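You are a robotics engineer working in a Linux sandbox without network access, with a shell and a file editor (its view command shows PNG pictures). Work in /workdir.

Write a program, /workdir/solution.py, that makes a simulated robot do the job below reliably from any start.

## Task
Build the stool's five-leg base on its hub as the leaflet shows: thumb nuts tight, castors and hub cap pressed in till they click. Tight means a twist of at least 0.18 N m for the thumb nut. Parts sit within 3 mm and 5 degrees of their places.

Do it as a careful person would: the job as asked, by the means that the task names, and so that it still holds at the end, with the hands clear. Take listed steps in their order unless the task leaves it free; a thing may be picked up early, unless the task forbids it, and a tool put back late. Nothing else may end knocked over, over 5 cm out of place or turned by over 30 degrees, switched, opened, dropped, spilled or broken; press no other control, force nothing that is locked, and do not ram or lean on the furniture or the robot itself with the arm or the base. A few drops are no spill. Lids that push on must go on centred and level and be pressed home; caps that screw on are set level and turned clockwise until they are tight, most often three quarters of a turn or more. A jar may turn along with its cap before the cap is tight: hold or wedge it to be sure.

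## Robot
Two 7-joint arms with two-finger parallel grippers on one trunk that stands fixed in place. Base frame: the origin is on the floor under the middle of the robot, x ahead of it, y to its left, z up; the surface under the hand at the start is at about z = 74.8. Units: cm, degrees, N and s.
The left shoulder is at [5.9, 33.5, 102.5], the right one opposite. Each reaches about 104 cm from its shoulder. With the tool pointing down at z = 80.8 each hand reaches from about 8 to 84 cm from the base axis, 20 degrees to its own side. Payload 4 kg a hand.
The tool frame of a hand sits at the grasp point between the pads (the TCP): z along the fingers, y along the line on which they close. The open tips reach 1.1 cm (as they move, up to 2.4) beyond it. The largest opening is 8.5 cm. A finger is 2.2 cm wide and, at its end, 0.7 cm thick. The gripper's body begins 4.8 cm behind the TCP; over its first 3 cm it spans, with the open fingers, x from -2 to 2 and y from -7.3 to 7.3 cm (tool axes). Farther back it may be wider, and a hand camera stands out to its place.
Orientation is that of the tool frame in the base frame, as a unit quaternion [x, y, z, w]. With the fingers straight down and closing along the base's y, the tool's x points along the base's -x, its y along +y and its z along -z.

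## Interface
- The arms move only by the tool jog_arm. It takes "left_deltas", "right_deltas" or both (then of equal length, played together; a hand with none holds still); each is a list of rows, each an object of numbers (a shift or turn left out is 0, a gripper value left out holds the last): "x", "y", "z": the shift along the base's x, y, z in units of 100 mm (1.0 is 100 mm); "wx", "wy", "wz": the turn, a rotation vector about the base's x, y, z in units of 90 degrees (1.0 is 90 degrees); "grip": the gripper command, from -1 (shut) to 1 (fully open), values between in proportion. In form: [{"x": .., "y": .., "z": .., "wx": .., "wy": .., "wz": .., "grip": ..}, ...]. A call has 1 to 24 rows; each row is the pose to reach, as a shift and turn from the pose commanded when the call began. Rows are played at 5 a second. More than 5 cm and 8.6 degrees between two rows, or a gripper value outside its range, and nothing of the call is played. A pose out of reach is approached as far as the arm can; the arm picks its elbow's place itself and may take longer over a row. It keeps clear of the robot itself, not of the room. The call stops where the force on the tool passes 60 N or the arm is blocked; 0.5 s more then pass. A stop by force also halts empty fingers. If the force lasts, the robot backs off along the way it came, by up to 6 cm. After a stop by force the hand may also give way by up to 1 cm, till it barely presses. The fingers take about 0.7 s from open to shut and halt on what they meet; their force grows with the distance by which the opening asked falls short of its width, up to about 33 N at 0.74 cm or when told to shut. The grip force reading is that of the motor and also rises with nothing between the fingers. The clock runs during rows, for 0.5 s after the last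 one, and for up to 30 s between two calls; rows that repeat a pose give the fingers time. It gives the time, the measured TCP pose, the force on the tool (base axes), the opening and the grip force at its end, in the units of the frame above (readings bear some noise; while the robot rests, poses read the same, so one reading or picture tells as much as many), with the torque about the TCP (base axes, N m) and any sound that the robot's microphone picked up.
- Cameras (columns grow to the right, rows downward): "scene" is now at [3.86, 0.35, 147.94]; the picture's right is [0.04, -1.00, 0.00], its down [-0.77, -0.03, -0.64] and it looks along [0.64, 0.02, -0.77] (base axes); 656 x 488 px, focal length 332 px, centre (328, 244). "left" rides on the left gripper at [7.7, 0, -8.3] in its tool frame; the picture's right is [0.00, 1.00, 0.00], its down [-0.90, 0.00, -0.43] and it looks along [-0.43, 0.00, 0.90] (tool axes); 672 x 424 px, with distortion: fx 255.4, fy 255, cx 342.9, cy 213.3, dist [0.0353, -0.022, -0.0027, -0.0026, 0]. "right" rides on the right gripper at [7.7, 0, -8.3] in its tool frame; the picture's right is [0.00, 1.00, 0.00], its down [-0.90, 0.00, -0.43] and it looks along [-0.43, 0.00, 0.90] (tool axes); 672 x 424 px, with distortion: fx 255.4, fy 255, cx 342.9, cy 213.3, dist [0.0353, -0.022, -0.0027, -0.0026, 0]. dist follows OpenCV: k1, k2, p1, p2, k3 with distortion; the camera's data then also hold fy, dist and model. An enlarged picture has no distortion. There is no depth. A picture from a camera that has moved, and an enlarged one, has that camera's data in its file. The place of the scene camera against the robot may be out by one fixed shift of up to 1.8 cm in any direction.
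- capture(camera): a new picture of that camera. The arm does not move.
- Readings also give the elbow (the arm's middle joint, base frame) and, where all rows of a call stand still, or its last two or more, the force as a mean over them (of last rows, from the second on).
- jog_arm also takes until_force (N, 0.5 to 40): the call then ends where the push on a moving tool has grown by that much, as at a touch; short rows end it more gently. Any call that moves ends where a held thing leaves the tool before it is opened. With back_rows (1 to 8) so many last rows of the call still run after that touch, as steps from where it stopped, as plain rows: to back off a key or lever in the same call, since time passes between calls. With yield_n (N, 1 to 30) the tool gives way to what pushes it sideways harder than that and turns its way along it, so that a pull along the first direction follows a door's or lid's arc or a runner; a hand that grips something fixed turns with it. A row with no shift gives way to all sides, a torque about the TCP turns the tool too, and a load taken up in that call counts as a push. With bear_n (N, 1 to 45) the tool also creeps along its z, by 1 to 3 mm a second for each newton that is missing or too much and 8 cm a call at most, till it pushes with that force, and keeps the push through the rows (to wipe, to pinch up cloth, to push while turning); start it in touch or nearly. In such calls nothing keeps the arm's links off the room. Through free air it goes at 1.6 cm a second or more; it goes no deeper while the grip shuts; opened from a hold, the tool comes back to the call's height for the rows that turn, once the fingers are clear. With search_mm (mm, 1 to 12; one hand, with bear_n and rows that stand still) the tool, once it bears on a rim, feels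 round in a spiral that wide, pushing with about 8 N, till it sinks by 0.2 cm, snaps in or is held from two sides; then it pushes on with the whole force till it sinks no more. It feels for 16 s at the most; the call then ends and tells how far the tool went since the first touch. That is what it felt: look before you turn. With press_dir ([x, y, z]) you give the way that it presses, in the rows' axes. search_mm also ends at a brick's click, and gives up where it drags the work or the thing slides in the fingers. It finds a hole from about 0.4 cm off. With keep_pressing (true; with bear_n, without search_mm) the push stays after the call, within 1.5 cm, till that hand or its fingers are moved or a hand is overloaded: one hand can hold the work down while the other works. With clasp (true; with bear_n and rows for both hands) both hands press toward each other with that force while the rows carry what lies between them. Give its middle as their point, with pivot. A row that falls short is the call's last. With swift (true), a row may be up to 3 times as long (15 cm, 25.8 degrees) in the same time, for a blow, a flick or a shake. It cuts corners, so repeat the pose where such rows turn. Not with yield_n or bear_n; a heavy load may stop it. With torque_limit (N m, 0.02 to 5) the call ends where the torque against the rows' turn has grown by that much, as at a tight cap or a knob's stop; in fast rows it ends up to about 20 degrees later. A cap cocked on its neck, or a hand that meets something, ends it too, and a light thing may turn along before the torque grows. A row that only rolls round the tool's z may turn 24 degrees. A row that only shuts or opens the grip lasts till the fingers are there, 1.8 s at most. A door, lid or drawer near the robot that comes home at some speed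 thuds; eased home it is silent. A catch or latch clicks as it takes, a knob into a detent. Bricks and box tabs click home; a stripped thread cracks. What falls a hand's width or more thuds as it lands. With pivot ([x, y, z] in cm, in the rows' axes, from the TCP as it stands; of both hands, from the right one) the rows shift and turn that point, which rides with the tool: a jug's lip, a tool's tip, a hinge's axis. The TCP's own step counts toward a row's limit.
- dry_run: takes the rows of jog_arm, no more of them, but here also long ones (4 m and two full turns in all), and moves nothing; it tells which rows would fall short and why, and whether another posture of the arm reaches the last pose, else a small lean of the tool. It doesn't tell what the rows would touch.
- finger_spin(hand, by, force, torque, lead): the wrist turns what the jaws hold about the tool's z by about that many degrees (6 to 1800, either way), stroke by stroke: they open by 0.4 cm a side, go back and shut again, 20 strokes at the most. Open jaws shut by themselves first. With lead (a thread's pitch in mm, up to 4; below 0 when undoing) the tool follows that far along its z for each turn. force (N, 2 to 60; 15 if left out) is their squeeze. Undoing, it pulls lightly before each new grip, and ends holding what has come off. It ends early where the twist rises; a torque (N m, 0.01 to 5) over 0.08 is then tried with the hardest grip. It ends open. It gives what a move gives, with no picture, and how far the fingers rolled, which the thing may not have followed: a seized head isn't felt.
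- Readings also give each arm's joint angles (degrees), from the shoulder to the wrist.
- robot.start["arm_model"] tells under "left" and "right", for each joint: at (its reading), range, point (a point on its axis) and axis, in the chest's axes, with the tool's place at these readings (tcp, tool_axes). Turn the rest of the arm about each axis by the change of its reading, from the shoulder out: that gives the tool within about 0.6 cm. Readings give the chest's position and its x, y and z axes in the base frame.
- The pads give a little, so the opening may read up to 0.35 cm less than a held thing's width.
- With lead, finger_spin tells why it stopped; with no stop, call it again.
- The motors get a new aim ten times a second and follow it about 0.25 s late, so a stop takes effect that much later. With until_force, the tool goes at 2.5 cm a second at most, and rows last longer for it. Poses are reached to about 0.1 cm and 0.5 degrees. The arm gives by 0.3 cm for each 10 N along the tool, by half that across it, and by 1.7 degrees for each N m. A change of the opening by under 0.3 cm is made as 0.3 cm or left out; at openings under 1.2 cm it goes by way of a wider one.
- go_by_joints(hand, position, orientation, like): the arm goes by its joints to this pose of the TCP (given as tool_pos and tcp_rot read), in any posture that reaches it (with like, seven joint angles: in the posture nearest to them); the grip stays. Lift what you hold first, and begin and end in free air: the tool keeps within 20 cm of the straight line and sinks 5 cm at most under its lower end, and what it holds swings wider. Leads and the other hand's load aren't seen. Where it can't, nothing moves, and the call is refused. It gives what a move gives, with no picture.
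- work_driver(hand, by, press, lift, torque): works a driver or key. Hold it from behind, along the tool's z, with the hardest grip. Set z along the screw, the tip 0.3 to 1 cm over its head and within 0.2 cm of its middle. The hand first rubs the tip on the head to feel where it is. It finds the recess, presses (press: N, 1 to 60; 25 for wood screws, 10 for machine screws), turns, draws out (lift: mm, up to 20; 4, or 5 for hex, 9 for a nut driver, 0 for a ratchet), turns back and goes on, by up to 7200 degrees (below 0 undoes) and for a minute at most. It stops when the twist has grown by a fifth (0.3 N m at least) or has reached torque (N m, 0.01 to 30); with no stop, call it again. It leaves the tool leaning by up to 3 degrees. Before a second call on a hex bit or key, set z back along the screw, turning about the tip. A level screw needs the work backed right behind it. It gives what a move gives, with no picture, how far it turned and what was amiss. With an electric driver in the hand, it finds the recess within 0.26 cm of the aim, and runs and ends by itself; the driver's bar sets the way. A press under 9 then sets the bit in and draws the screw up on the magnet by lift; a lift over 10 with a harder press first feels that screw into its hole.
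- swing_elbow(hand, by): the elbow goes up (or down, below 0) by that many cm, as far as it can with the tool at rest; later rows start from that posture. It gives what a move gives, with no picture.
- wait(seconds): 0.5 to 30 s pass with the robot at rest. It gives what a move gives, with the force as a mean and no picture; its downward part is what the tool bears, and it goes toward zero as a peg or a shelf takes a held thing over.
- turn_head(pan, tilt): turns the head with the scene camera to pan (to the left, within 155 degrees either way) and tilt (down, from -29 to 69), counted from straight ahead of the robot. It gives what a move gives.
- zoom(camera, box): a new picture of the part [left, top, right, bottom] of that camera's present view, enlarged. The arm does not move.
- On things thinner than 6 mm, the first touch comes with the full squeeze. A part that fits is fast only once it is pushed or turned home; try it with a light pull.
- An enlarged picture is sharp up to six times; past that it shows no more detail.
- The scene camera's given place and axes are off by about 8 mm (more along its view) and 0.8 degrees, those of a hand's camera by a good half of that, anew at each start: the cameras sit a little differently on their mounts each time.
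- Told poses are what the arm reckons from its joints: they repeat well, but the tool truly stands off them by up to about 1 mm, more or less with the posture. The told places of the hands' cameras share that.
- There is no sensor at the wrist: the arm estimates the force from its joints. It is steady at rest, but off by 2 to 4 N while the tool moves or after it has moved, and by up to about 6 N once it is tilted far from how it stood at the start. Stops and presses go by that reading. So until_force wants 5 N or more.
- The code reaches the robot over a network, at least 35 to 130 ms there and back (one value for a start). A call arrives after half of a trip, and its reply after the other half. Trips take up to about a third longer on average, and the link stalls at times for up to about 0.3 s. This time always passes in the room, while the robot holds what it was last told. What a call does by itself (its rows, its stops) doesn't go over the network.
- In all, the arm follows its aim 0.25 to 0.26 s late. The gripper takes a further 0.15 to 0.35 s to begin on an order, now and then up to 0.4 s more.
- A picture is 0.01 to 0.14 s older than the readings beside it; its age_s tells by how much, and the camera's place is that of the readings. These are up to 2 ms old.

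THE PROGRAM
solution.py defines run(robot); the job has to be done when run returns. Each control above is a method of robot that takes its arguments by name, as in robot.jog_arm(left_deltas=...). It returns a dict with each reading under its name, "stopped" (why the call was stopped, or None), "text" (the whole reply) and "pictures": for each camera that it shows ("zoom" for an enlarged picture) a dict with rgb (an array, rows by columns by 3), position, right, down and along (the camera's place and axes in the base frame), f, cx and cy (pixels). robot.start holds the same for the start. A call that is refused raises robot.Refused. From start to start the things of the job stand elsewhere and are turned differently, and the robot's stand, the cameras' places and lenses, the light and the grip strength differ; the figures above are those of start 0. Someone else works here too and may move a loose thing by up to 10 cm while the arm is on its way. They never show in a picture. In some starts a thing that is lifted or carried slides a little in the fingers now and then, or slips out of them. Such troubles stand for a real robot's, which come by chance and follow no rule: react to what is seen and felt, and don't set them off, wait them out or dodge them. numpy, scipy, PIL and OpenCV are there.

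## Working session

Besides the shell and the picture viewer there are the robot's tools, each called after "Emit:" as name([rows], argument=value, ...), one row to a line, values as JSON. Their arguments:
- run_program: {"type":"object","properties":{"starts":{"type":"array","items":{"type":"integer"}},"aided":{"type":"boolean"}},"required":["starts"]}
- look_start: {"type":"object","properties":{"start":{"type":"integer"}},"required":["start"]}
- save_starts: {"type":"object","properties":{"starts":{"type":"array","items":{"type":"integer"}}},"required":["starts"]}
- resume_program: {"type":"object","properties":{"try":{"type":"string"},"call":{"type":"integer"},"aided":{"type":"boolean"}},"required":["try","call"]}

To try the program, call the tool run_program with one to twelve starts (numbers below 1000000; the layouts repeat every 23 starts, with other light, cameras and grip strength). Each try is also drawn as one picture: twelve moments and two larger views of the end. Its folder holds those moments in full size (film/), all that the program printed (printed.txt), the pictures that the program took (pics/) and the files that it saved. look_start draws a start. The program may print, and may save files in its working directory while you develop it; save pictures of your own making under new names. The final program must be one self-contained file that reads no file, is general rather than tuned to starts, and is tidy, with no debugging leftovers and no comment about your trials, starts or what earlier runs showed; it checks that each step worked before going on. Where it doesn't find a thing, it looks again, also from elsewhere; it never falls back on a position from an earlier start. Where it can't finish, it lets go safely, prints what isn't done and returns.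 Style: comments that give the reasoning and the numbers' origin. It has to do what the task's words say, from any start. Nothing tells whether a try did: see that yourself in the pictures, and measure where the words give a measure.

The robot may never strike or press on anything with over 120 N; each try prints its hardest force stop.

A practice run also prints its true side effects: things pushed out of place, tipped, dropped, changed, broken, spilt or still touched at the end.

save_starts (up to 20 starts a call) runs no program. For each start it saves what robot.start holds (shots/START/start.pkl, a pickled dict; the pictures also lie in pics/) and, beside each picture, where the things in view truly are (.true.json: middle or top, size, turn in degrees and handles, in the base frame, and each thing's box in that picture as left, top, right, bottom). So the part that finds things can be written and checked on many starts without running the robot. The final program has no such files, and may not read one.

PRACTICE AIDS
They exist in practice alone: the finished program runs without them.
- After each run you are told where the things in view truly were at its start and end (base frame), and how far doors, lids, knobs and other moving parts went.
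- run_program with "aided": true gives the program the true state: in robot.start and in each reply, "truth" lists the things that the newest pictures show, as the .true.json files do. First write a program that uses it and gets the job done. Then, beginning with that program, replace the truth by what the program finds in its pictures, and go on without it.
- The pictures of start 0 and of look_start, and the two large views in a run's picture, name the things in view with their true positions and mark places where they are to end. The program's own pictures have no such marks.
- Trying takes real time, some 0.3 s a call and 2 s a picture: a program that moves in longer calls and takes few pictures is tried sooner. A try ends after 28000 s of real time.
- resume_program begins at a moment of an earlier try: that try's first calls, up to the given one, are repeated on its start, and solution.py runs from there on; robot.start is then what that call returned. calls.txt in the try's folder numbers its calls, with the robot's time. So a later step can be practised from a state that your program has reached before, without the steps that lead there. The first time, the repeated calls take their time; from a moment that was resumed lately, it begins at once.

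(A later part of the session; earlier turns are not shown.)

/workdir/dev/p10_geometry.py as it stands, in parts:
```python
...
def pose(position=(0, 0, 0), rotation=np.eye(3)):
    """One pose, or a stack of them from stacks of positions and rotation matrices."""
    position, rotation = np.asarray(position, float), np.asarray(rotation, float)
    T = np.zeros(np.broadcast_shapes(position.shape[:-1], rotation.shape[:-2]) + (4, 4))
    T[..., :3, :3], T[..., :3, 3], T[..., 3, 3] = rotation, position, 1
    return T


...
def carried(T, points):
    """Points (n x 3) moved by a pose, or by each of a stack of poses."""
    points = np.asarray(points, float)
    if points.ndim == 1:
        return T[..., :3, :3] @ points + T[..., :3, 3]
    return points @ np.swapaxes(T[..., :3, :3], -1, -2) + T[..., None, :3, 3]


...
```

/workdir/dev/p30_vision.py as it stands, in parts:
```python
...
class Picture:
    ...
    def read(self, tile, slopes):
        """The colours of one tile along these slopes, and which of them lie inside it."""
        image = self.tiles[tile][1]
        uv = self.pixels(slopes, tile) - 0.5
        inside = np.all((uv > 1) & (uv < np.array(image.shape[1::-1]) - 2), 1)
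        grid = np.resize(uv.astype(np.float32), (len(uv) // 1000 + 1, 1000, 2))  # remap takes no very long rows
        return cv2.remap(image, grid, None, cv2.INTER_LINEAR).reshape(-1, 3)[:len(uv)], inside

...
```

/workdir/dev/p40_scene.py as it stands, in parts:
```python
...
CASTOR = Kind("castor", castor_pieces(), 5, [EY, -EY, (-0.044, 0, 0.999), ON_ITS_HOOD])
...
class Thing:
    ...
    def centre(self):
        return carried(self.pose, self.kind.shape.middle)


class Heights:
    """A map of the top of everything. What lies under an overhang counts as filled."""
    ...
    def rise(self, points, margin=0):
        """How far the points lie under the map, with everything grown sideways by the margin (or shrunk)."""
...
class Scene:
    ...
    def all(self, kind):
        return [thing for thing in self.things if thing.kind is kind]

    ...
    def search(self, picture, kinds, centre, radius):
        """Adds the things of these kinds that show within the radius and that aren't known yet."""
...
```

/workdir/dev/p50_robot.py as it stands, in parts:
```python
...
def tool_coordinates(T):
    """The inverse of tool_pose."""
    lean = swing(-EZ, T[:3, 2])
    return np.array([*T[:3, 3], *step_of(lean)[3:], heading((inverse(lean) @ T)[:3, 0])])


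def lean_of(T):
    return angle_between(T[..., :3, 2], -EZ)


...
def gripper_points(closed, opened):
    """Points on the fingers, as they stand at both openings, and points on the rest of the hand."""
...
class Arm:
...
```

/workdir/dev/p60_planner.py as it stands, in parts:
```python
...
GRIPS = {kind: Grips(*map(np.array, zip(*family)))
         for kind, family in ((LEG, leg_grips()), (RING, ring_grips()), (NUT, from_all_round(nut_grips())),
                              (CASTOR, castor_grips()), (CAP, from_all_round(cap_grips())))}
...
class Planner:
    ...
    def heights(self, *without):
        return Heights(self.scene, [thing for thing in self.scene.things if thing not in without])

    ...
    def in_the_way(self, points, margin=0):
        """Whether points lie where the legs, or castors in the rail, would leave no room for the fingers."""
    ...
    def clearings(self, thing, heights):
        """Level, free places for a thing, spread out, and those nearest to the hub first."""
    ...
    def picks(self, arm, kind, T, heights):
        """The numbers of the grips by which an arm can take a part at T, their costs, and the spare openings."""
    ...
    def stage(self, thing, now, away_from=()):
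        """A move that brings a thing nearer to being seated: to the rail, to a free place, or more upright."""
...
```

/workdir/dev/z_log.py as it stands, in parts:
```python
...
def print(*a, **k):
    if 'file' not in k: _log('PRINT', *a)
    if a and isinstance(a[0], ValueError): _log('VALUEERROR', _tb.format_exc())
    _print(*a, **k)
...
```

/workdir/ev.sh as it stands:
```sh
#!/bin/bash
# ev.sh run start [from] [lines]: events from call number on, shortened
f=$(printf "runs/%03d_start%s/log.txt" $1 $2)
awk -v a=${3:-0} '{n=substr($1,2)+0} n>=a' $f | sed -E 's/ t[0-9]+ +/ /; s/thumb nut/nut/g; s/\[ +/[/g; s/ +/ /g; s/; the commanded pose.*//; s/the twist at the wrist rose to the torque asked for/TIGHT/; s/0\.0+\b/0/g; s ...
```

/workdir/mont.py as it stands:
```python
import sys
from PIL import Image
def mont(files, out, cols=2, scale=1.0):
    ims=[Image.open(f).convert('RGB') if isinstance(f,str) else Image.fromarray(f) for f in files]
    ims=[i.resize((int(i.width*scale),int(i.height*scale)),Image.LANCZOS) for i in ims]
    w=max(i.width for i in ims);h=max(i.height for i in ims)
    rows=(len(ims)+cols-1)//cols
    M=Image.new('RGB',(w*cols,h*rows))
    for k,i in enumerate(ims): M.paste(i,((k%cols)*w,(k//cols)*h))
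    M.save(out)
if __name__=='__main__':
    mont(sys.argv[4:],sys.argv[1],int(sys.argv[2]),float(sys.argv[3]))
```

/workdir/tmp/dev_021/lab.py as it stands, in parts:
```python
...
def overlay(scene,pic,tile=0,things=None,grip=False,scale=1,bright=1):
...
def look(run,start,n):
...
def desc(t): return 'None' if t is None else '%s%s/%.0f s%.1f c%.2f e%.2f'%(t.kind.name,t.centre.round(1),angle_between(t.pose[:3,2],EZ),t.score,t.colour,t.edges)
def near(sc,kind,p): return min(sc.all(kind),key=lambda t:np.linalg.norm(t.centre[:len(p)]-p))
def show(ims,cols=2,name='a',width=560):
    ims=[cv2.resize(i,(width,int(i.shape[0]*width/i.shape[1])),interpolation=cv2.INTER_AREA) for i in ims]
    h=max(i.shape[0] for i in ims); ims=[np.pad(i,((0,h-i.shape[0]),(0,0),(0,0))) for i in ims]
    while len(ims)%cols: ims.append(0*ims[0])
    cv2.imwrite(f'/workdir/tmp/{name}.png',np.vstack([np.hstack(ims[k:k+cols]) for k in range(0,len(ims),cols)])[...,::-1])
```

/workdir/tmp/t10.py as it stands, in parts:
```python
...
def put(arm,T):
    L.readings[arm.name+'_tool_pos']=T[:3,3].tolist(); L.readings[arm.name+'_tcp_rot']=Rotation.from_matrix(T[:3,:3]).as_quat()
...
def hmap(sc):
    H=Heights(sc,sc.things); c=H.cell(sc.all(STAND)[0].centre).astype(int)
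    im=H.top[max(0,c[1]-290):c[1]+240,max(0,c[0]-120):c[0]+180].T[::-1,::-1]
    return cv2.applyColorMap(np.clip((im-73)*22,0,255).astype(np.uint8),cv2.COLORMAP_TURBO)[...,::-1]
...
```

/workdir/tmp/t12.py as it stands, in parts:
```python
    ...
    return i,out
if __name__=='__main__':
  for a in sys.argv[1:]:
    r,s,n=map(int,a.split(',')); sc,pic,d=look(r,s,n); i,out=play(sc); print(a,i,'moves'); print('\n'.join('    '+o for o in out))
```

```bash
cd /workdir; cat > tmp/q1.py <<'E'
exec(open('/workdir/dev/lab.py').read())
sc,pic,d=look(21,35,193); T=d['tool']; print(T.round(2), tool_coordinates(T))
held=near(sc,CASTOR,T[:3,3]); H=Heights(sc,[t for t in sc.things if t is not held])
f,b=gripper_points(4.3,5.2)
for P in (f,b):
    W=carried(T,P); r=H.rise(W,0); k=np.argsort(-r)[:4]; print(np.c_[P[k],W[k],r[k]])
for t in sc.things:
    if np.linalg.norm(t.centre[:2]-T[:2,3])<25: print(desc(t))
show([overlay(sc,pic,0,grip=False),overlay(sc,pic,1)],2,width=700)
E
python tmp/q1.py; ls runs/021_start35/film
```

```text
[[  0.55  -0.84   0.01  57.34]
 [ -0.37  -0.22   0.9  -33.44]
 [ -0.75  -0.5   -0.43  84.33]
 [  0.     0.     0.     1.  ]] [ 57.34 -33.44  84.33  64.61  -0.97   0.   -57.25]
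[[  1.35   5.54  -2.38  53.41 -37.33  81.57  -4.43]
 [  1.35   5.62  -2.54  53.34 -37.49  81.59  -4.45]
 [  1.35   5.03  -2.2   53.84 -37.05  81.74  -4.6 ]
 [  0.9    5.54  -2.38  53.17 -37.17  81.9   -4.77]]
[[  9.6    2.4   -8.6   60.48 -45.26  79.59  -4.86]
 [  8.5    2.4   -8.6   59.87 -44.85  80.42  -5.68]
 [  9.6    2.4  -10.55  60.45 -47.02  80.43  -5.69]
 [  9.6    2.4  -12.5   60.42 -48.78  81.27  -6.53]]
kit[ 51.6 -38.4  75.6]/0 s0.0 c0.00 e0.44
thumb nut[ 74.5 -41.8  75.1]/0 s0.0 c0.00 e0.45
thumb nut[ 36.  -22.7  75.1]/0 s0.0 c0.00 e0.43
thumb nut[ 62.4 -36.7  75.9]/0 s0.0 c0.00 e0.81
clamp ring[ 41.3 -52.   76.8]/174 s0.0 c0.00 e0.01
thumb nut[ 52.5 -36.7  75.9]/0 s0.0 c0.00 e0.68
castor[ 42.4 -30.6  78.6]/3 s0.0 c0.00 e0.80
thumb nut[ 65.7 -19.5  75.1]/0 s0.0 c0.00 e0.75
castor[ 68.1 -29.5  78.6]/3 s0.0 c0.00 e0.92
hub cap[ 77.4 -31.4  74.8]/0 s0.0 c0.00 e0.81
castor[ 50.3 -50.5  76.1]/81 s0.0 c0.00 e0.35
castor[ 57.3 -30.4  82.2]/0 s0.0 c0.00 e0.00
00_0s.png
01_57s.png
02_129s.png
03_184s.png
04_303s.png
05_470s.png
06_729s.png
07_927s.png
08_1196s.png
09_1487s.png
10_1989s.png
11_2369s.png
```

View /workdir/tmp/a.png

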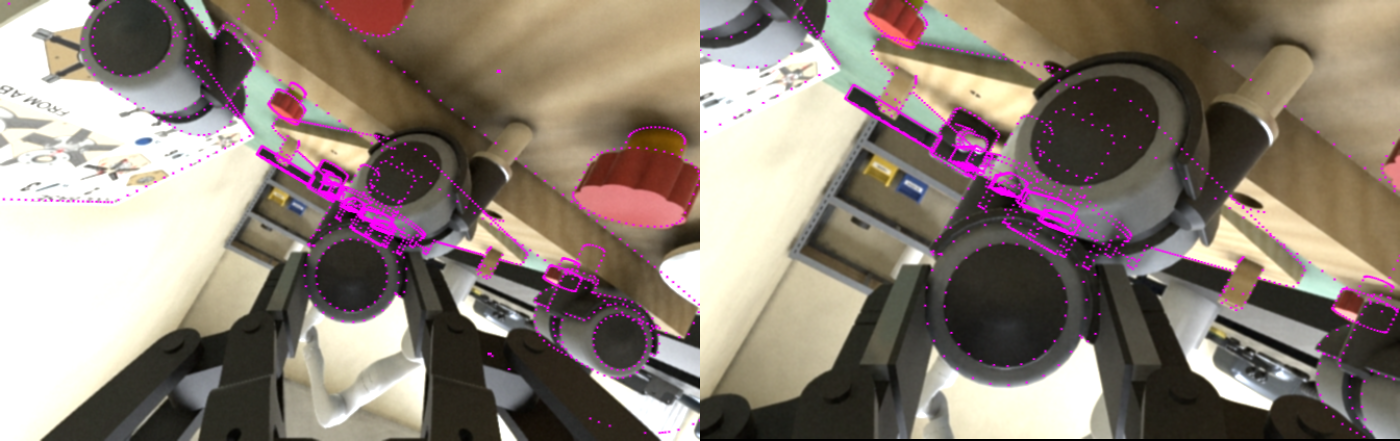

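```bash
cd /workdir; cat > tmp/q1.py <<'E'
exec(open('/workdir/dev/lab.py').read())
for n in (8,60,130,150,170,180,193,236):
    sc,pic,d=look(21,35,n); print(n,[(t['centre'],t['tilt']) for t in d['truth'] if 'castor' in t['name']]); print('      ',[(t.centre.round(1).tolist(),round(t.trust,2)) for t in sc.all(CASTOR)])
E
python tmp/q1.py; ./ev.sh 21 35 0 40 200
```

```text
8 [([49.8, -17.8, 77.4], 90), ([41.8, -10.5, 77.4], 90), ([58.6, -5.6, 77.4], 90), ([56.6, -31.7, 78.1], 7), ([68.7, -11.3, 76.4], 68)]
       []
60 [([49.8, -17.8, 77.4], 90), ([41.8, -10.5, 77.4], 90), ([58.6, -5.6, 77.4], 90), ([56.6, -31.7, 78.1], 7), ([68.7, -11.3, 76.4], 68)]
       [([55.7, -32.8, 78.5], np.float64(0.35)), ([49.5, -18.1, 77.3], np.float64(0.44)), ([69.1, -11.9, 76.2], np.float64(0.43)), ([58.9, -5.8, 77.3], np.float64(0.37)), ([41.6, -10.4, 77.3], np.float64(0.36))]
130 [([49.8, -17.8, 77.4], 90), ([41.8, -10.5, 77.4], 90), ([58.6, -5.6, 77.4], 90), ([56.6, -31.7, 78.1], 7), ([68.7, -11.3, 76.4], 68)]
       [([41.8, -10.4, 77.3], np.float64(0.39)), ([49.7, -17.8, 77.3], np.float64(0.78)), ([55.1, -27.5, 77.2], np.float64(0.44)), ([68.7, -11.4, 76.2], np.float64(0.8)), ([58.5, -5.7, 77.3], np.float64(0.69))]
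150 [([49.8, -17.8, 77.4], 90), ([41.8, -10.5, 77.4], 90), ([58.6, -5.6, 77.4], 90), ([56.6, -31.7, 78.1], 7), ([42.4, -30.5, 78.6], 3)]
       [([41.8, -10.4, 77.3], np.float64(0.39)), ([49.7, -17.8, 77.3], np.float64(0.78)), ([55.1, -27.5, 77.2], np.float64(0.44)), ([58.5, -5.7, 77.3], np.float64(0.69)), ([42.4, -30.6, 78.6], np.float64(0.8))]
170 [([68.1, -29.5, 78.6], 3), ([41.8, -10.5, 77.4], 90), ([58.6, -5.6, 77.4], 90), ([56.6, -31.7, 78.1], 7), ([42.4, -30.5, 78.6], 3)]
       [([55.1, -27.5, 77.2], np.float64(0.44)), ([58.5, -5.7, 77.3], np.float64(0.69)), ([42.4, -30.6, 78.6], np.float64(0.8)), ([67.7, -29.6, 78.7], 0.55), ([41.7, -10.4, 77.3], np.float64(0.67))]
180 [([68.1, -29.5, 78.6], 3), ([41.8, -10.5, 77.4], 90), ([58.6, -5.6, 77.4], 90), ([56.6, -31.7, 78.1], 7), ([42.4, -30.5, 78.6], 3)]
       [([58.5, -5.7, 77.3], np.float64(0.69)), ([42.4, -30.6, 78.6], np.float64(0.8)), ([41.7, -10.4, 77.3], np.float64(0.67)), ([68.1, -29.5, 78.6], np.float64(0.92)), ([50.3, -50.5, 76.1], np.float64(0.35))]
193 [([68.1, -29.5, 78.6], 3), ([57.3, -30.5, 82.2], 0), ([58.6, -5.6, 77.4], 90), ([56.3, -32.2, 78.0], 10), ([42.4, -30.5, 78.6], 3)]
       [([58.5, -5.7, 77.3], np.float64(0.69)), ([42.4, -30.6, 78.6], np.float64(0.8)), ([68.1, -29.5, 78.6], np.float64(0.92)), ([50.3, -50.5, 76.1], np.float64(0.35)), ([57.3, -30.4, 82.2], 0)]
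236 [([68.1, -29.5, 78.6], 3), ([41.8, -10.5, 77.4], 90), ([58.6, -5.6, 77.4], 90), ([56.3, -32.0, 78.1], 9), ([42.4, -30.5, 78.6], 3)]
       [([58.5, -5.7, 77.3], np.float64(0.69)), ([42.4, -30.6, 78.6], np.float64(0.8)), ([68.1, -29.5, 78.6], np.float64(0.92)), ([50.3, -50.5, 76.1], np.float64(0.35)), ([41.7, -10.5, 77.3], np.float64(0.82))]
#13 refresh 8s 
#13 table 20 ['kit[51.2 -39.1 76.1]/0 e0.29', 'hub[51.3 -5.6 78.3]/0 e0.17', 'leaflet[85. -1.7 87.7]/0 e0.29']
#35 calibrated right [0.15 0.15 0.72 -0.63 -0.53 0 ] [0 0 0.] [49.97 -5.51 77.54 0 0 0.28]
#60 calibrated left [-0.63 -0.03 0.65 -0.23 -0.15 -0.25] [0 -0.12 -0.08] [49.97 -5.51 77.54 0 0 0.28]
#60 refresh 9s 
#60 table 20 ['hub[51.5 -5.5 77.7]/0 e0.17', 'kit[51.5 -38.4 75.6]/0 e0.44', 'leaflet[84.7 -1.3 87.2]/0 e0.48']
#65 inspect right nut[48.8 -26.1 75.1]/0 e0.44 -> free[60 -37. 75.] c0.5 w2.6+2.0 lean 0/0
#70 refresh 1s new castor[57.2 -31.3 77.8]/7 e0.63; gone castor[56. -29.9 80.3]
#70 TRANSFER right nut[48.8 -26. 75.1]/0 e0.76 -> free[52. -37. 75.] c-1.1 w2.6+2.0 lean 0/0
#75 between True e0.79 [0 -0.01 0.06] 0.7 true[0.01 0 0.06]/0
#80 in hand [-0.02 0.05 -0.07 0.02 -0.41 0 ] goal [0 0 0.] true[0.03 0 0.02]/0
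#83 lower True [0 0.03 0.05 -0.11 -0.06 0 ] F [0.1, 0, 1.6]
#87 inspect right nut[60.1 -22.7 75.3]/89 e0.94 -> free[62. -37. 75.] c5.3 w2.6+1.3 lean 30/60
#92 TRANSFER right nut[60.2 -22.8 75.3]/90 e0.74 -> free[62. -37. 75.] c3.7 w2.6+2.0 lean 30/60
#99 between True e0.75 [-0.04 0.05 -0.04] 0.2 true[0.03 0.09 0.04]/90
#105 in hand [-0.04 -0.03 -0.02 -0.03 0.08 -0.5 ] goal [0 0 0.] true[0.08 0.05 -0.04]/1
#108 lower True [-0.03 -0.01 0.12 -0.15 0.35 0.21] F [-1.0, 0.3, 0]
#112 refresh 1s new castor[55.1 -27.5 77.2]/62 e0.44; gone castor[57.2 -31.3 77.8]
#112 inspect right castor[68.9 -11.4 76.2]/69 e0.45 -> kit[65. -29. 80.] c2.5 w4.8+2.0 lean 24/45
#114 short row 11, 12 (row 11: joint 7 at its end (1 is at the shoulder); short by 0.4 cm and 40 degrees; another posture of the arm reaches the last pose)
#115 inspect right castor[68.9 -11.4 76.2]/69 e0.45 -> kit[42. -30 80.] c2.7 w4.8+2.0 lean 24/45
#116 short row 12 (row 12: joint 2, 7 at its end (1 is at the shoulder); short by 0.6 cm and 27.0 degrees; another posture of the arm reaches the last pose)
#117 inspect right castor[68.9 -11.4 76.2]/69 e0.45 -> kit[42. -31. 80.] c2.7 w4.8+2.0 lean 24/45
#123 TRANSFER right castor[68.7 -11.4 76.2]/68 e0.80 -> kit[42. -31. 80.] c1.2 w4.8+2.0 lean 23/45
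#130 between True e0.90 [-0.01 -0.01 0.24] 0.3 true[0.06 0.18 0.2 ]/68
#136 in hand [0.13 0.02 -0.17 -0.02 -0.61 0.78] goal [-0.02 -0.01 0 ] true[0.19 0.12 0 ]/1
#139 lower True [-0.13 0.04 -0.01 -0.46 0.39 -0.29] F [2.9, 1.3, 0.7]
#143 refresh 1s new clamp ring[41.3 -52. 76.8]/174 e0.01; gone clamp ring[41.3 -39.8 76.1]
#143 inspect right castor[49.7 -17.8 77.3]/90 e0.78 -> kit[65. -29. 80.] c5.6 w4.4+2.0 lean 30/61
#149 TRANSFER right castor[49.7 -17.8 77.3]/90 e0.87 -> kit[65. -29. 80.] c4.1 w4.4+2.0 lean 30/61
#151 short row 11 (row 11: joint 2, 7 at its end (1 is at the shoulder); short by 0.5 cm and 29.0 degrees; another posture of the arm reaches the last pose)
#152 TRANSFER right castor[49.7 -17.8 77.3]/90 e0.87 -> kit[68. -30 80.] c5.0 w4.4+2.0 lean 30/61
#158 between True e0.85 [-0.01 -0.07 0.12] 0.9 true[-0.02 0.01 0.1 ]/90
#164 in hand [0.06 -0.06 -0.09 -0.21 -0.1 -0.19] goal [-0.1 -0.09 0.02] true[-0.12 0.03 0.04]/1
#168 stopped stopped in row 1 (right hand): it sank and bears again, or is held from two sides
#169 lower True [0.25 0.1 -0.12 0.12 0.24 -0.69] F [1.8, -1.3, 1.6]
#173 refresh 2s new castor[50.3 -50.5 76.1]/81 e0.35; gone castor[55.1 -27.5 77.2]
#173 inspect right castor[41.7 -10.4 77.3]/90 e0.67 -> kit[57. -30 80.] c6.3 w4.3+2.0 lean 30/64
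#180 TRANSFER right castor[41.8 -10.5 77.3]/90 e0.83 -> kit[57. -30 80.] c4.8 w4.3+2.0 lean 30/64
#187 between True e0.83 [-0.03 0.05 0.13] 1.1 true[0.07 0.05 0.1 ]/90
```

```bash
cd /workdir; time python tmp/t12.py 22,56,320 22,56,967; ./ev.sh 22 56 262 40 210
```

```text
22,56,320 20 moves
    castor    r [ 67. -21.]/97->[ 52. -25.] kit c11.3 sp0.6 w4.4 lean 37/61 t0.7
    thumb nut r [ 81. -22.]/0->[ 60. -32.] - c1.0 sp2.0 w2.6 lean 15/15 t5.7
    thumb nut r [ 86. -36.]/0->[ 60. -32.] - c2.2 sp2.0 w2.6 lean 30/30 t4.1
    thumb nut l [57. 43.]/88->[50. 18.] - c6.0 sp2.0 w2.6 lean 44/45 t2.0
    castor    r [ 67. -37.]/90->[ 53. -24.] kit c7.4 sp2.0 w4.3 lean 30/64 t1.2
    STUCK castor
22,56,967 0 moves
    STUCK castor
#268 TRANSFER left castor[49.6 7.5 77.3]/90 e0.65 -> kit[71. -25. 80.] c9.1 w4.4+2.0 lean 30/61
#274 between True e0.61 [0.18 0.07 0.14] 0.7 true[0.16 -0.07 0.1 ]/90
#280 in hand [0.13 0.01 -0.14 -0.05 -0.33 -0.08] goal [-0.2 -0.02 0 ] true[-0.13 -0.02 -0.03]/1
#284 stopped stopped in row 1 (left hand): it sank and bears again, or is held from two sides
#285 lower False [-0.06 0.28 1.08 -0.61 0.27 -0.72] F [-2.0, -2.6, 0.4]
#288 in hand [-0.8 -0.05 -0.08 -0.64 21.96 4. ] goal [-0.19 0 0 ] true[-0.15 -0.07 -0.03]/25
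#291 stopped stopped in row 1 (left hand): it sank and bears again, or is held from two sides
#292 lower False [0.37 1.21 0.89 -0.03 -5.03 -0.91] F [-0.5, -4.6, 3.9]
#295 in hand [-0.36 0.08 0.05 0.53 2.99 0.86] goal [-0.21 0.02 0 ] true[-0.21 -0.19 -0.33]/15
#298 stopped stopped in row 1 (left hand): it sank and bears again, or is held from two sides
#299 lower False [0.24 1.86 1.06 -11.4 -8.75 1.07] F [-0.9, -1.5, 0.1]
#300 PRINT the castor doesn't go in
#301 look everywhere; missing []
#311 refresh 2s new castor[72.8 -13.9 76.7]/128 e0.40; gone castor[70.5 -23.4 81.9]
#311 table 20 ['hub[61.5 -0.5 77.7]/0 e0.33', 'kit[61.7 -33.4 75.6]/0 e0.41', 'leaflet[86.9 9.1 87.2]/0 e0.47']
#311 inspect right castor[67.5 -20.9 76.7]/97 e0.83 -> kit[70 -24. 80.] c12.0 w4.4+0.6 lean 37/61
#318 refresh 1s new castor[66.8 -20 76.4]/88 e0.83; gone castor[67.5 -20.9 76.7]
#318 inspect right castor[66.8 -20 76.4]/88 e0.83 -> kit[69. -23. 80.] c7.3 w4.3+0.8 lean 24/64
#323 TRANSFER right castor[66.8 -20.1 76.4]/88 e0.82 -> kit[69. -23. 80.] c5.8 w4.3+0.8 lean 24/64
#329 between True e0.83 [-0.04 0.07 0.25] 0.6 true[0.04 0.21 0.14]/89
#336 in hand [0.16 0.03 -0.19 0.51 -0.37 0.64] goal [-0.12 0.04 -0.05] true[-0.01 -0.08 0.02]/1
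#339 lower True [0.02 -0.1 0.02 -0.36 -0.09 -0.08] F [3.2, 1.0, 1.3]
#343 inspect right leg[54.6 19.3 75.2]/0 e0.48 -> hub[62. 4. 78.] c1.0 w3.0+2.0 lean 15/15
#344 short row 6, 7, 8, 9 (row 6: joint 7 at its end (1 is at the shoulder); short by 1.6 cm and 63.0 degrees; another posture of the arm reaches the last pose)
#345 short row 6 (row 6: joint 7 at its end (1 is at the shoulder); short by 1.6 cm and 63.0 degrees; another posture of the arm reaches the last pose)
#345 inspect left leg[54.6 19.3 75.2]/0 e0.48 -> hub[62. 4. 78.] c1.0 w3.0+2.0 lean 0/0
#355 TRANSFER left leg[54.6 19.4 75.2]/0 e0.79 -> hub[62. 4. 78.] c-1.3 w3.0+2.0 lean 0/0
#361 between True e0.87 [0.03 -0.02 0.07] 0.5 true[0.07 -0.06 0.05]/0
#366 in hand [-0.02 0.03 -0.02 0.1 0.28 -0.11] goal [-0.03 0.05 0 ] true[0.05 0.01 0.01]/0
#370 lower True [-0.02 0.03 0.02 0.01 -0.22 -0.1 ] F [-1.7, -1.6, 3.5]
#374 sits True e0.84 [0.01 -0.03 0.07] 0.4 true[-0.04 -0.04 0.06]/0
#374 inspect left leg[43.4 28. 75.2]/0 e0.48 -> hub[56. 3. 78.] c0.3 w3.0+2.0 lean 0/0
#380 TRANSFER left leg[43.3 27.9 75.2]/0 e0.89 -> hub[56. 3. 78.] c-1.2 w3.0+2.0 lean 0/0
#386 between True e0.87 [0.03 0.02 0.02] 0.2 true[-0.01 -0.02 0.05]/0
#389 heard thud
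#389 stopped stopped in row 5 (left hand): the held thing left the tool
#389 PRINT a part slipped out of the fingers
#390 look everywhere; missing []
#399 table 20 ['hub[61.5 -0.5 77.7]/0 e0.33', 'kit[61.7 -33.4 75.6]/0 e0.41', 'leaflet[86.9 9.1 87.2]/0 e0.47']
#399 inspect left leg[62.7 32.2 75.2]/0 e0.49 -> hub[56. 3. 78.] c1.1 w3.0+2.0 lean 0/0
real	0m20.886s
user	0m19.180s
sys	0m0.982s
```

```bash
cd /workdir; cat > tmp/q2.py <<'E'
exec(open('/workdir/tmp/t12.py').read().split("if __name__=='__main__':\n  for")[0])
ims=[]
for n in (343,967):
    sc,pic,d=look(22,56,n)
    arms=[Arm(L,'left',sc.bearing),Arm(L,'right',sc.bearing)]
    for a in arms: put(a,a.parking)
    P=Planner(sc,arms); t=near(sc,CASTOR,(72.9,-13.9)); print(desc(t),t.pose.round(2),P.in_the_way(t.centre))
    H=P.heights(t); ims.append(hmap(sc))
    for a in arms:
        i,c,s=P.picks(a,CASTOR,t.pose,H); print(a.name,len(i))
        F=GRIPS[CASTOR]
        for k in np.argsort(c)[:12]:
            hold=F.holds[i[k]]; print('   c%.1f w%.1f sp%.1f lean %.0f'%(c[k],F.widths[i[k]],s[k],lean_of(t.pose@hold)),'approach in part',hold[:3,2].round(2),'x',hold[:3,0].round(2))
    m=P.stage(t,False); print(m and (m.cost,m.spot.pose.round(2)))
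    places=P.clearings(t,H); print(len(places),np.round(places[:14]))
show(ims,2,width=700)
E
python tmp/q2.py
```

```text
castor[ 72.9 -13.9  76.7]/128 s0.0 c0.00 e0.77 [[  0.03  -1.     0.02  72.94]
 [ -0.61  -0.04  -0.79 -15.07]
 [  0.79   0.01  -0.61  75.96]
 [  0.     0.     0.     1.  ]] False
left 1
   c6.7 w4.4 sp0.6 lean 52 approach in part [-0.  0.  1.] x [1. 0. 0.]
right 3
   c1.0 w4.4 sp2.0 lean 8 approach in part [-0.87  0.    0.5 ] x [-0.5   0.   -0.87]
   c1.1 w4.4 sp2.0 lean 8 approach in part [-0.87  0.    0.5 ] x [0.5  0.   0.87]
   c1.7 w4.4 sp1.3 lean 23 approach in part [-0.97  0.    0.26] x [-0.26  0.   -0.97]
(np.float64(14.896753376804355), array([[-0.  ,  0.5 ,  0.87, 71.09],
       [-0.  , -0.87,  0.5 , 23.73],
       [ 1.  ,  0.  ,  0.  , 76.47],
       [ 0.  ,  0.  ,  0.  ,  1.  ]]))
6 [[ 70.  23.  74.]
 [ 75. -49.  74.]
 [ 70.  46.  74.]
 [ 77.  48.  74.]
 [ 50.  48.  74.]
 [ 62.  51.  74.]]
castor[ 72.9 -13.9  76.7]/128 s0.0 c0.00 e0.75 [[  0.05  -1.     0.01  72.88]
 [ -0.61  -0.04  -0.79 -15.07]
 [  0.79   0.03  -0.61  76.  ]
 [  0.     0.     0.     1.  ]] False
left 0
right 0
None
22 [[ 52.  21.  74.]
 [ 60.  26.  74.]
 [ 67.  28.  74.]
 [ 47.  26.  74.]
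 [ 75. -39.  75.]
 [ 55.  31.  74.]
 [ 62.  33.  74.]
 [ 72.  33.  74.]
 [ 47.  33.  74.]
 [ 67.  38.  74.]
 [ 57.  38.  74.]
 [ 65. -49.  74.]
 [ 72. -49.  74.]
 [ 77.  38.  74.]]
```

View /workdir/tmp/a.png

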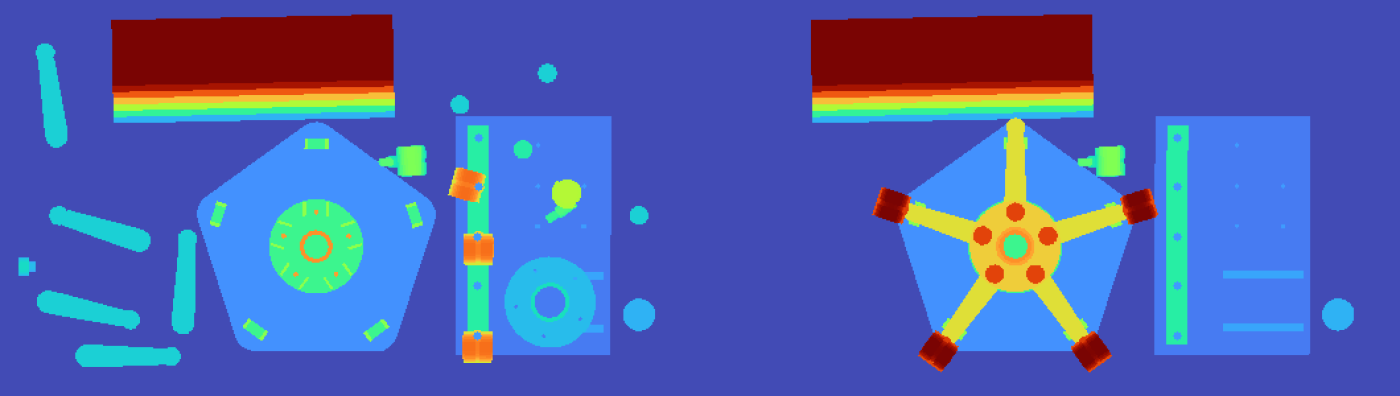

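```bash
cd /workdir; grep -h heard runs/02[0-2]_*/log.txt runs/019_*/log.txt | sed 's/.*heard//' | sort | uniq -c; grep -l pop runs/0[12]*/log.txt; n=$(grep -n pop runs/022_start56/log.txt | head -1 | cut -d: -f1); sed -n "$((n-12)),$((n+22))p" runs/022_start56/log.txt | sed 's/  */ /g' | cut -c1-170; grep -h "lift stuck" runs/0[12]*/log.txt | head; cp -r dev tmp/dev_022
```

```text
      1  pop
    119  snap
      1  thud
runs/022_start56/log.txt
#855 t2313 inspect right castor[ 69.4 -23.3 78.6]/3 e0.74 -> kit[ 46. -23. 80.] c11.7 w4.4+0.6 lean 57/60
#860 t2320 study castor[ 69.4 -23.3 78.6]/3 e0.74
#872 t2347 cross 3 castor[ 69.4 -23.3 78.7]/3 e0.81 [-0.05 -0.01 1. ] true[-0.02 -0.07 -0.05]/3
#872 t2347 inspect right castor[ 69.4 -23.3 78.7]/3 e0.81 -> kit[ 46. -23. 80.] c11.7 w4.4+0.6 lean 57/60
#877 t2358 TRANSFER right castor[ 69.4 -23.3 78.7]/3 e0.81 -> kit[ 46. -23. 80.] c10.2 w4.4+0.6 lean 57/60
#883 t2366 between True e0.76 [ 0. -0.05 -0.03] 0.6 true[-0.02 -0.07 -0.05]/3
#886 t2372 lift stuck [0.4, 1.4, -2.8]
#891 t2376 inspect right castor[ 69.4 -23.3 78.7]/3 e0.55 -> kit[ 54. -23. 80.] c12.4 w4.4+0.6 lean 57/60
#892 t2376 short row 7, 8, 9, 10, 11, 12 (row 7: joint 7 at its end (1 is at the shoulder); short by 0.9 cm and 49.0 degrees; another posture of the arm reaches the last 
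#893 t2376 inspect right castor[ 69.4 -23.3 78.7]/3 e0.55 -> kit[ 77. -24. 80.] c12.8 w4.4+0.6 lean 57/60
#899 t2387 TRANSFER right castor[ 69.4 -23.3 78.6]/3 e0.80 -> kit[ 53. -24. 80.] c8.3 w4.4+0.6 lean 42/45
#906 t2398 between True e0.85 [ 0. -0.05 0.02] 1.1 true[-0.08 -0.11 -0. ]/3
#910 t2408 heard pop
#912 t2408 in hand [ 0.06 0.02 -0.04 0.09 0. 0.05] goal [-0.13 -0.02 0. ] true[-0.02 -0.05 -0.05]/1
#916 t2415 stopped stopped in row 1 (right hand): it sank and bears again, or is held from two sides; the commanded pose is now the measured one {'the right tool went sin
#917 t2416 lower True [-0.09 -0.1 0.05 0.33 0.82 0.34] F [0.6, -0.1, 1.0]
#921 t2420 inspect left castor[ 53.2 -23.5 78.6]/3 e0.79 -> leg[66. 18. 83.] c2.1 w4.4+2.0 lean 18/15
#930 t2438 TRANSFER left castor[ 53.1 -23.5 78.6]/3 e0.87 -> leg[66. 18. 83.] c-0.2 w4.4+2.0 lean 18/15
#936 t2445 between True e0.80 [0.01 0. 0.01] 1.2 true[ 0.08 -0.09 -0. ]/3
#942 t2455 in hand [-0.01 -0.01 -0.03 -0.03 0.78 -0.45] goal [-0.07 0.04 0. ] true[-0.02 -0.11 0.02]/0
#945 t2461 lower True [-0.01 -0.03 0.16 0.19 0.18 0.15] F [-3.0, -0.5, 7.5]
#948 t2465 heard snap
#953 t2470 sits True e0.90 [-0.02 -0.04 0.07] 1.2 true[ 0.02 -0.16 0.01]/0
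#953 t2470 study castor[ 73. -13.9 76.7]/128 e0.69
#967 t2502 cross 3 castor[ 72.9 -13.9 76.7]/128 e0.71 [ 0.79 0. -0.62] true[ 0.03 0.13 -0.03]/128
#967 t2502 PRINT there is no way to go on with the castor
#968 t2508 look everywhere; missing []
#978 t2516 table 20 ['hub[61.5 -0.5 77.7]/0 e0.33', 'kit[ 61.7 -33.4 75.6]/0 e0.41', 'leaflet[86.9 9.1 87.2]/0 e0.47', 'castor[ 72.9 -13.9 76.7]/128 e0.71']
#978 t2516 PRINT there is no way to go on with the castor
#978 t2516 look everywhere; missing []
#985 t2516 table 20 ['hub[61.5 -0.5 77.7]/0 e0.33', 'kit[ 61.7 -33.4 75.6]/0 e0.41', 'leaflet[86.9 9.1 87.2]/0 e0.47', 'castor[ 72.9 -13.9 76.7]/128 e0.71']
#985 t2516 PRINT there is no way to go on with the castor
#985 t2516 look everywhere; missing []
#992 t2516 table 20 ['hub[61.5 -0.5 77.7]/0 e0.33', 'kit[ 61.7 -33.4 75.6]/0 e0.41', 'leaflet[86.9 9.1 87.2]/0 e0.47', 'castor[ 72.9 -13.9 76.7]/128 e0.71']
#992 t2516 PRINT there is no way to go on with the castor
#1281 t1921    lift stuck [-1.3, 0.1, 0.1]
#886 t2372    lift stuck [0.4, 1.4, -2.8]grep: runs/019_*/log.txt: No such file or directory
```

```bash
cd /workdir; cat > tmp/s4.py <<'E'
import glob,re,sys,numpy as np
for f in sorted(sum((glob.glob(f'/workdir/runs/{int(r):03d}_start*/log.txt') for r in sys.argv[1:]),[])):
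    on=False
    for l in open(f):
        m=re.search(r'TRANSFER (\w+) ([a-z ]+)\[.*-> (\w+)\[.* w([\d.]+)\+.* lean (\d+)/(\d+)',l)
        if m:
            on=m[2]=='leg' and abs(int(m[5])-int(m[6]))>1
            if on: print(f.split('/')[-2],re.sub(' +',' ',l.strip()))
        elif on and ('in hand' in l or 'lower' in l): print('      ',re.sub(' +',' ',l.strip())[:140])
E
python tmp/s4.py 18 20 21 22
```

```text
018_start12 #1340 t2012 TRANSFER right leg[68.7 33. 75.3]/0 e0.92 -> hub[ 52. -10. 78.] c7.5 w2.5+1.3 lean 37/30
018_start18 #348 t578 TRANSFER left leg[56.3 15.1 75.3]/0 e0.66 -> hub[47. -5. 78.] c2.0 w2.9+2.0 lean 12/0
       #359 t595 in hand [-0.07 0.31 0.1 7.15 0.39 -0.24] goal [0.01 0.01 0. ]
       #363 t605 lower True [ 0.01 -0.04 0.11 -0.18 -0.08 -0.31] F [0.4, -0.8, -0.9]
021_start22 #343 t566 TRANSFER left leg[80.8 37.7 75.2]/0 e0.81 -> hub[57. -0. 78.] c2.2 w3.0+2.0 lean 12/0
       #354 t583 in hand [ 0.08 -0.28 0.11 -5.76 -0.29 0.16] goal [-0.02 0.01 -0. ] true[-0.09 -0.2 0.06]/12
       #359 t592 lower False [ 0.1 0.17 1.96 -0.08 0.93 -1.49] F [-1.0, 1.2, 1.5]
       #362 t595 in hand [ 0.27 0.13 0.15 1.86 -9.41 -0.09] goal [-0.01 0.01 0. ] true[-0.03 -0.16 -0.08]/11
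       #366 t604 lower True [ 0.02 0.03 0.06 0.3 -0.03 -0.05] F [-0.3, 0.7, 5.3]
021_start35 #417 t780 TRANSFER right leg[68.6 33. 75.1]/0 e0.93 -> hub[ 52. -10. 78.] c7.5 w2.5+1.3 lean 37/30
       #429 t796 in hand [-0.07 -0.07 0.39 2.35 -0.25 5.39] goal [-0.06 0.01 0. ] true[0.42 0.05 0.11]/12
       #435 t814 lower False [ 0.22 0.32 0.67 0.43 0.59 -3.89] F [-0.1, 0.8, -0.9]
       #438 t818 in hand [-0.07 0.06 0.08 -0.09 0.58 -1.8 ] goal [-0.05 -0. 0. ] true[0.03 0.14 1.01]/18
       #444 t831 lower False [ 0.2 0.1 0.38 -0.64 -0.1 -2.14] F [1.1, 1.7, 0.2]
       #447 t835 in hand [-0.51 0.01 0.46 -0.71 8.04 -1.18] goal [-0.08 -0. 0. ] true[0. 0.04 1.08]/17
       #453 t861 lower True [ 0.13 -0.6 0.14 -0.31 -0.26 2.54] F [1.0, -2.2, 3.0]
021_start35 #469 t876 TRANSFER right leg[ 53. -16.4 80.6]/20 e0.95 -> hub[ 52. -10. 78.] c-1.2 w3.0+2.0 lean 20/0
       #480 t889 in hand [-0. 0.04 -0.03 0.33 -0.07 -0.4 ] goal [-0.05 0.01 -0. ] true[ 0.04 0. -0.05]/1
       #484 t898 lower True [ 0.01 0.06 0.12 -0.05 0.13 0.29] F [1.7, 0.5, 1.6]
021_start41 #362 t584 TRANSFER left leg[56.4 15.1 75.3]/0 e0.66 -> hub[47. -5. 78.] c2.0 w2.9+2.0 lean 12/0
       #373 t599 in hand [-0.08 0.07 -0.02 0.39 -0.05 -0.03] goal [ 0.01 -0.02 0.01] true[ 0.25 0. -0.08]/12
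       #378 t610 lower False [ 0.16 -0.19 1.41 -0.68 -0.43 1.28] F [0.3, -1.3, 0.8]
       #381 t613 in hand [ 0.42 -0.04 0.17 -0.42 -14.36 1.04] goal [ 0.01 -0.02 0. ] true[ 0.07 -0.05 -0.18]/14
       #385 t622 lower True [ 0.04 -0.03 0.09 -0.12 -0.14 0.07] F [-0.7, -0.4, 1.6]
022_start47 #360 t624 TRANSFER right leg[39.8 10.2 75.2]/0 e0.76 -> hub[ 52. -10. 78.] c1.8 w3.0+2.0 lean 12/0
       #372 t641 in hand [-0.03 0.03 0.11 0.26 -0.11 -0.42] goal [-0.03 0.01 -0. ] true[-0.13 -0. 0.06]/12
       #377 t654 lower False [ 0.21 0.16 1.67 0.43 -0.88 -1.27] F [0.7, -1.0, 0.2]
       #380 t656 in hand [-0.35 -0.04 -0.07 0.21 11.88 -1.34] goal [-0.03 0.02 -0. ] true[-0.01 -0. -0.27]/14
       #384 t665 lower True [-0.03 -0.03 0.07 0.08 -0.33 0.3 ] F [3.8, -0.4, 0.4]
022_start50 #249 t424 TRANSFER left leg[80.1 45.5 75.3]/0 e0.87 -> hub[51. 7. 78.] c2.5 w3.0+2.0 lean 12/0
       #261 t442 in hand [-0.23 0.05 0.13 1.9 -0.29 -0.31] goal [-0.04 -0. 0. ] true[0.09 0.09 0.02]/12
       #266 t449 lower False [ 0.1 -0.01 2.59 0.01 1.14 -0.31] F [0.6, -0.9, 0.2]
       #269 t451 in hand [-0.49 0.03 0.11 1.73 17.93 -1.72] goal [-0.03 -0. 0. ] true[ 0.12 -0.06 -0.14]/19
       #273 t460 lower True [-0.02 0.05 0.05 0.07 0.11 -0.03] F [-1.0, 0.3, 5.4]
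022_start53 #290 t483 TRANSFER left leg[78.4 54.7 75.2]/0 e0.88 -> hub[65. 15. 78.] c8.6 w2.7+2.0 lean 12/0
       #301 t498 in hand [-0.1 -0.1 0.13 -4.28 0.19 1.06] goal [-0.09 -0.01 0. ] true[ 0.03 -0.11 -0.08]/9
       #305 t507 lower True [ 0.06 0.05 0.13 -0.04 0.04 0.06] F [-0.4, 0.7, 1.9]
```

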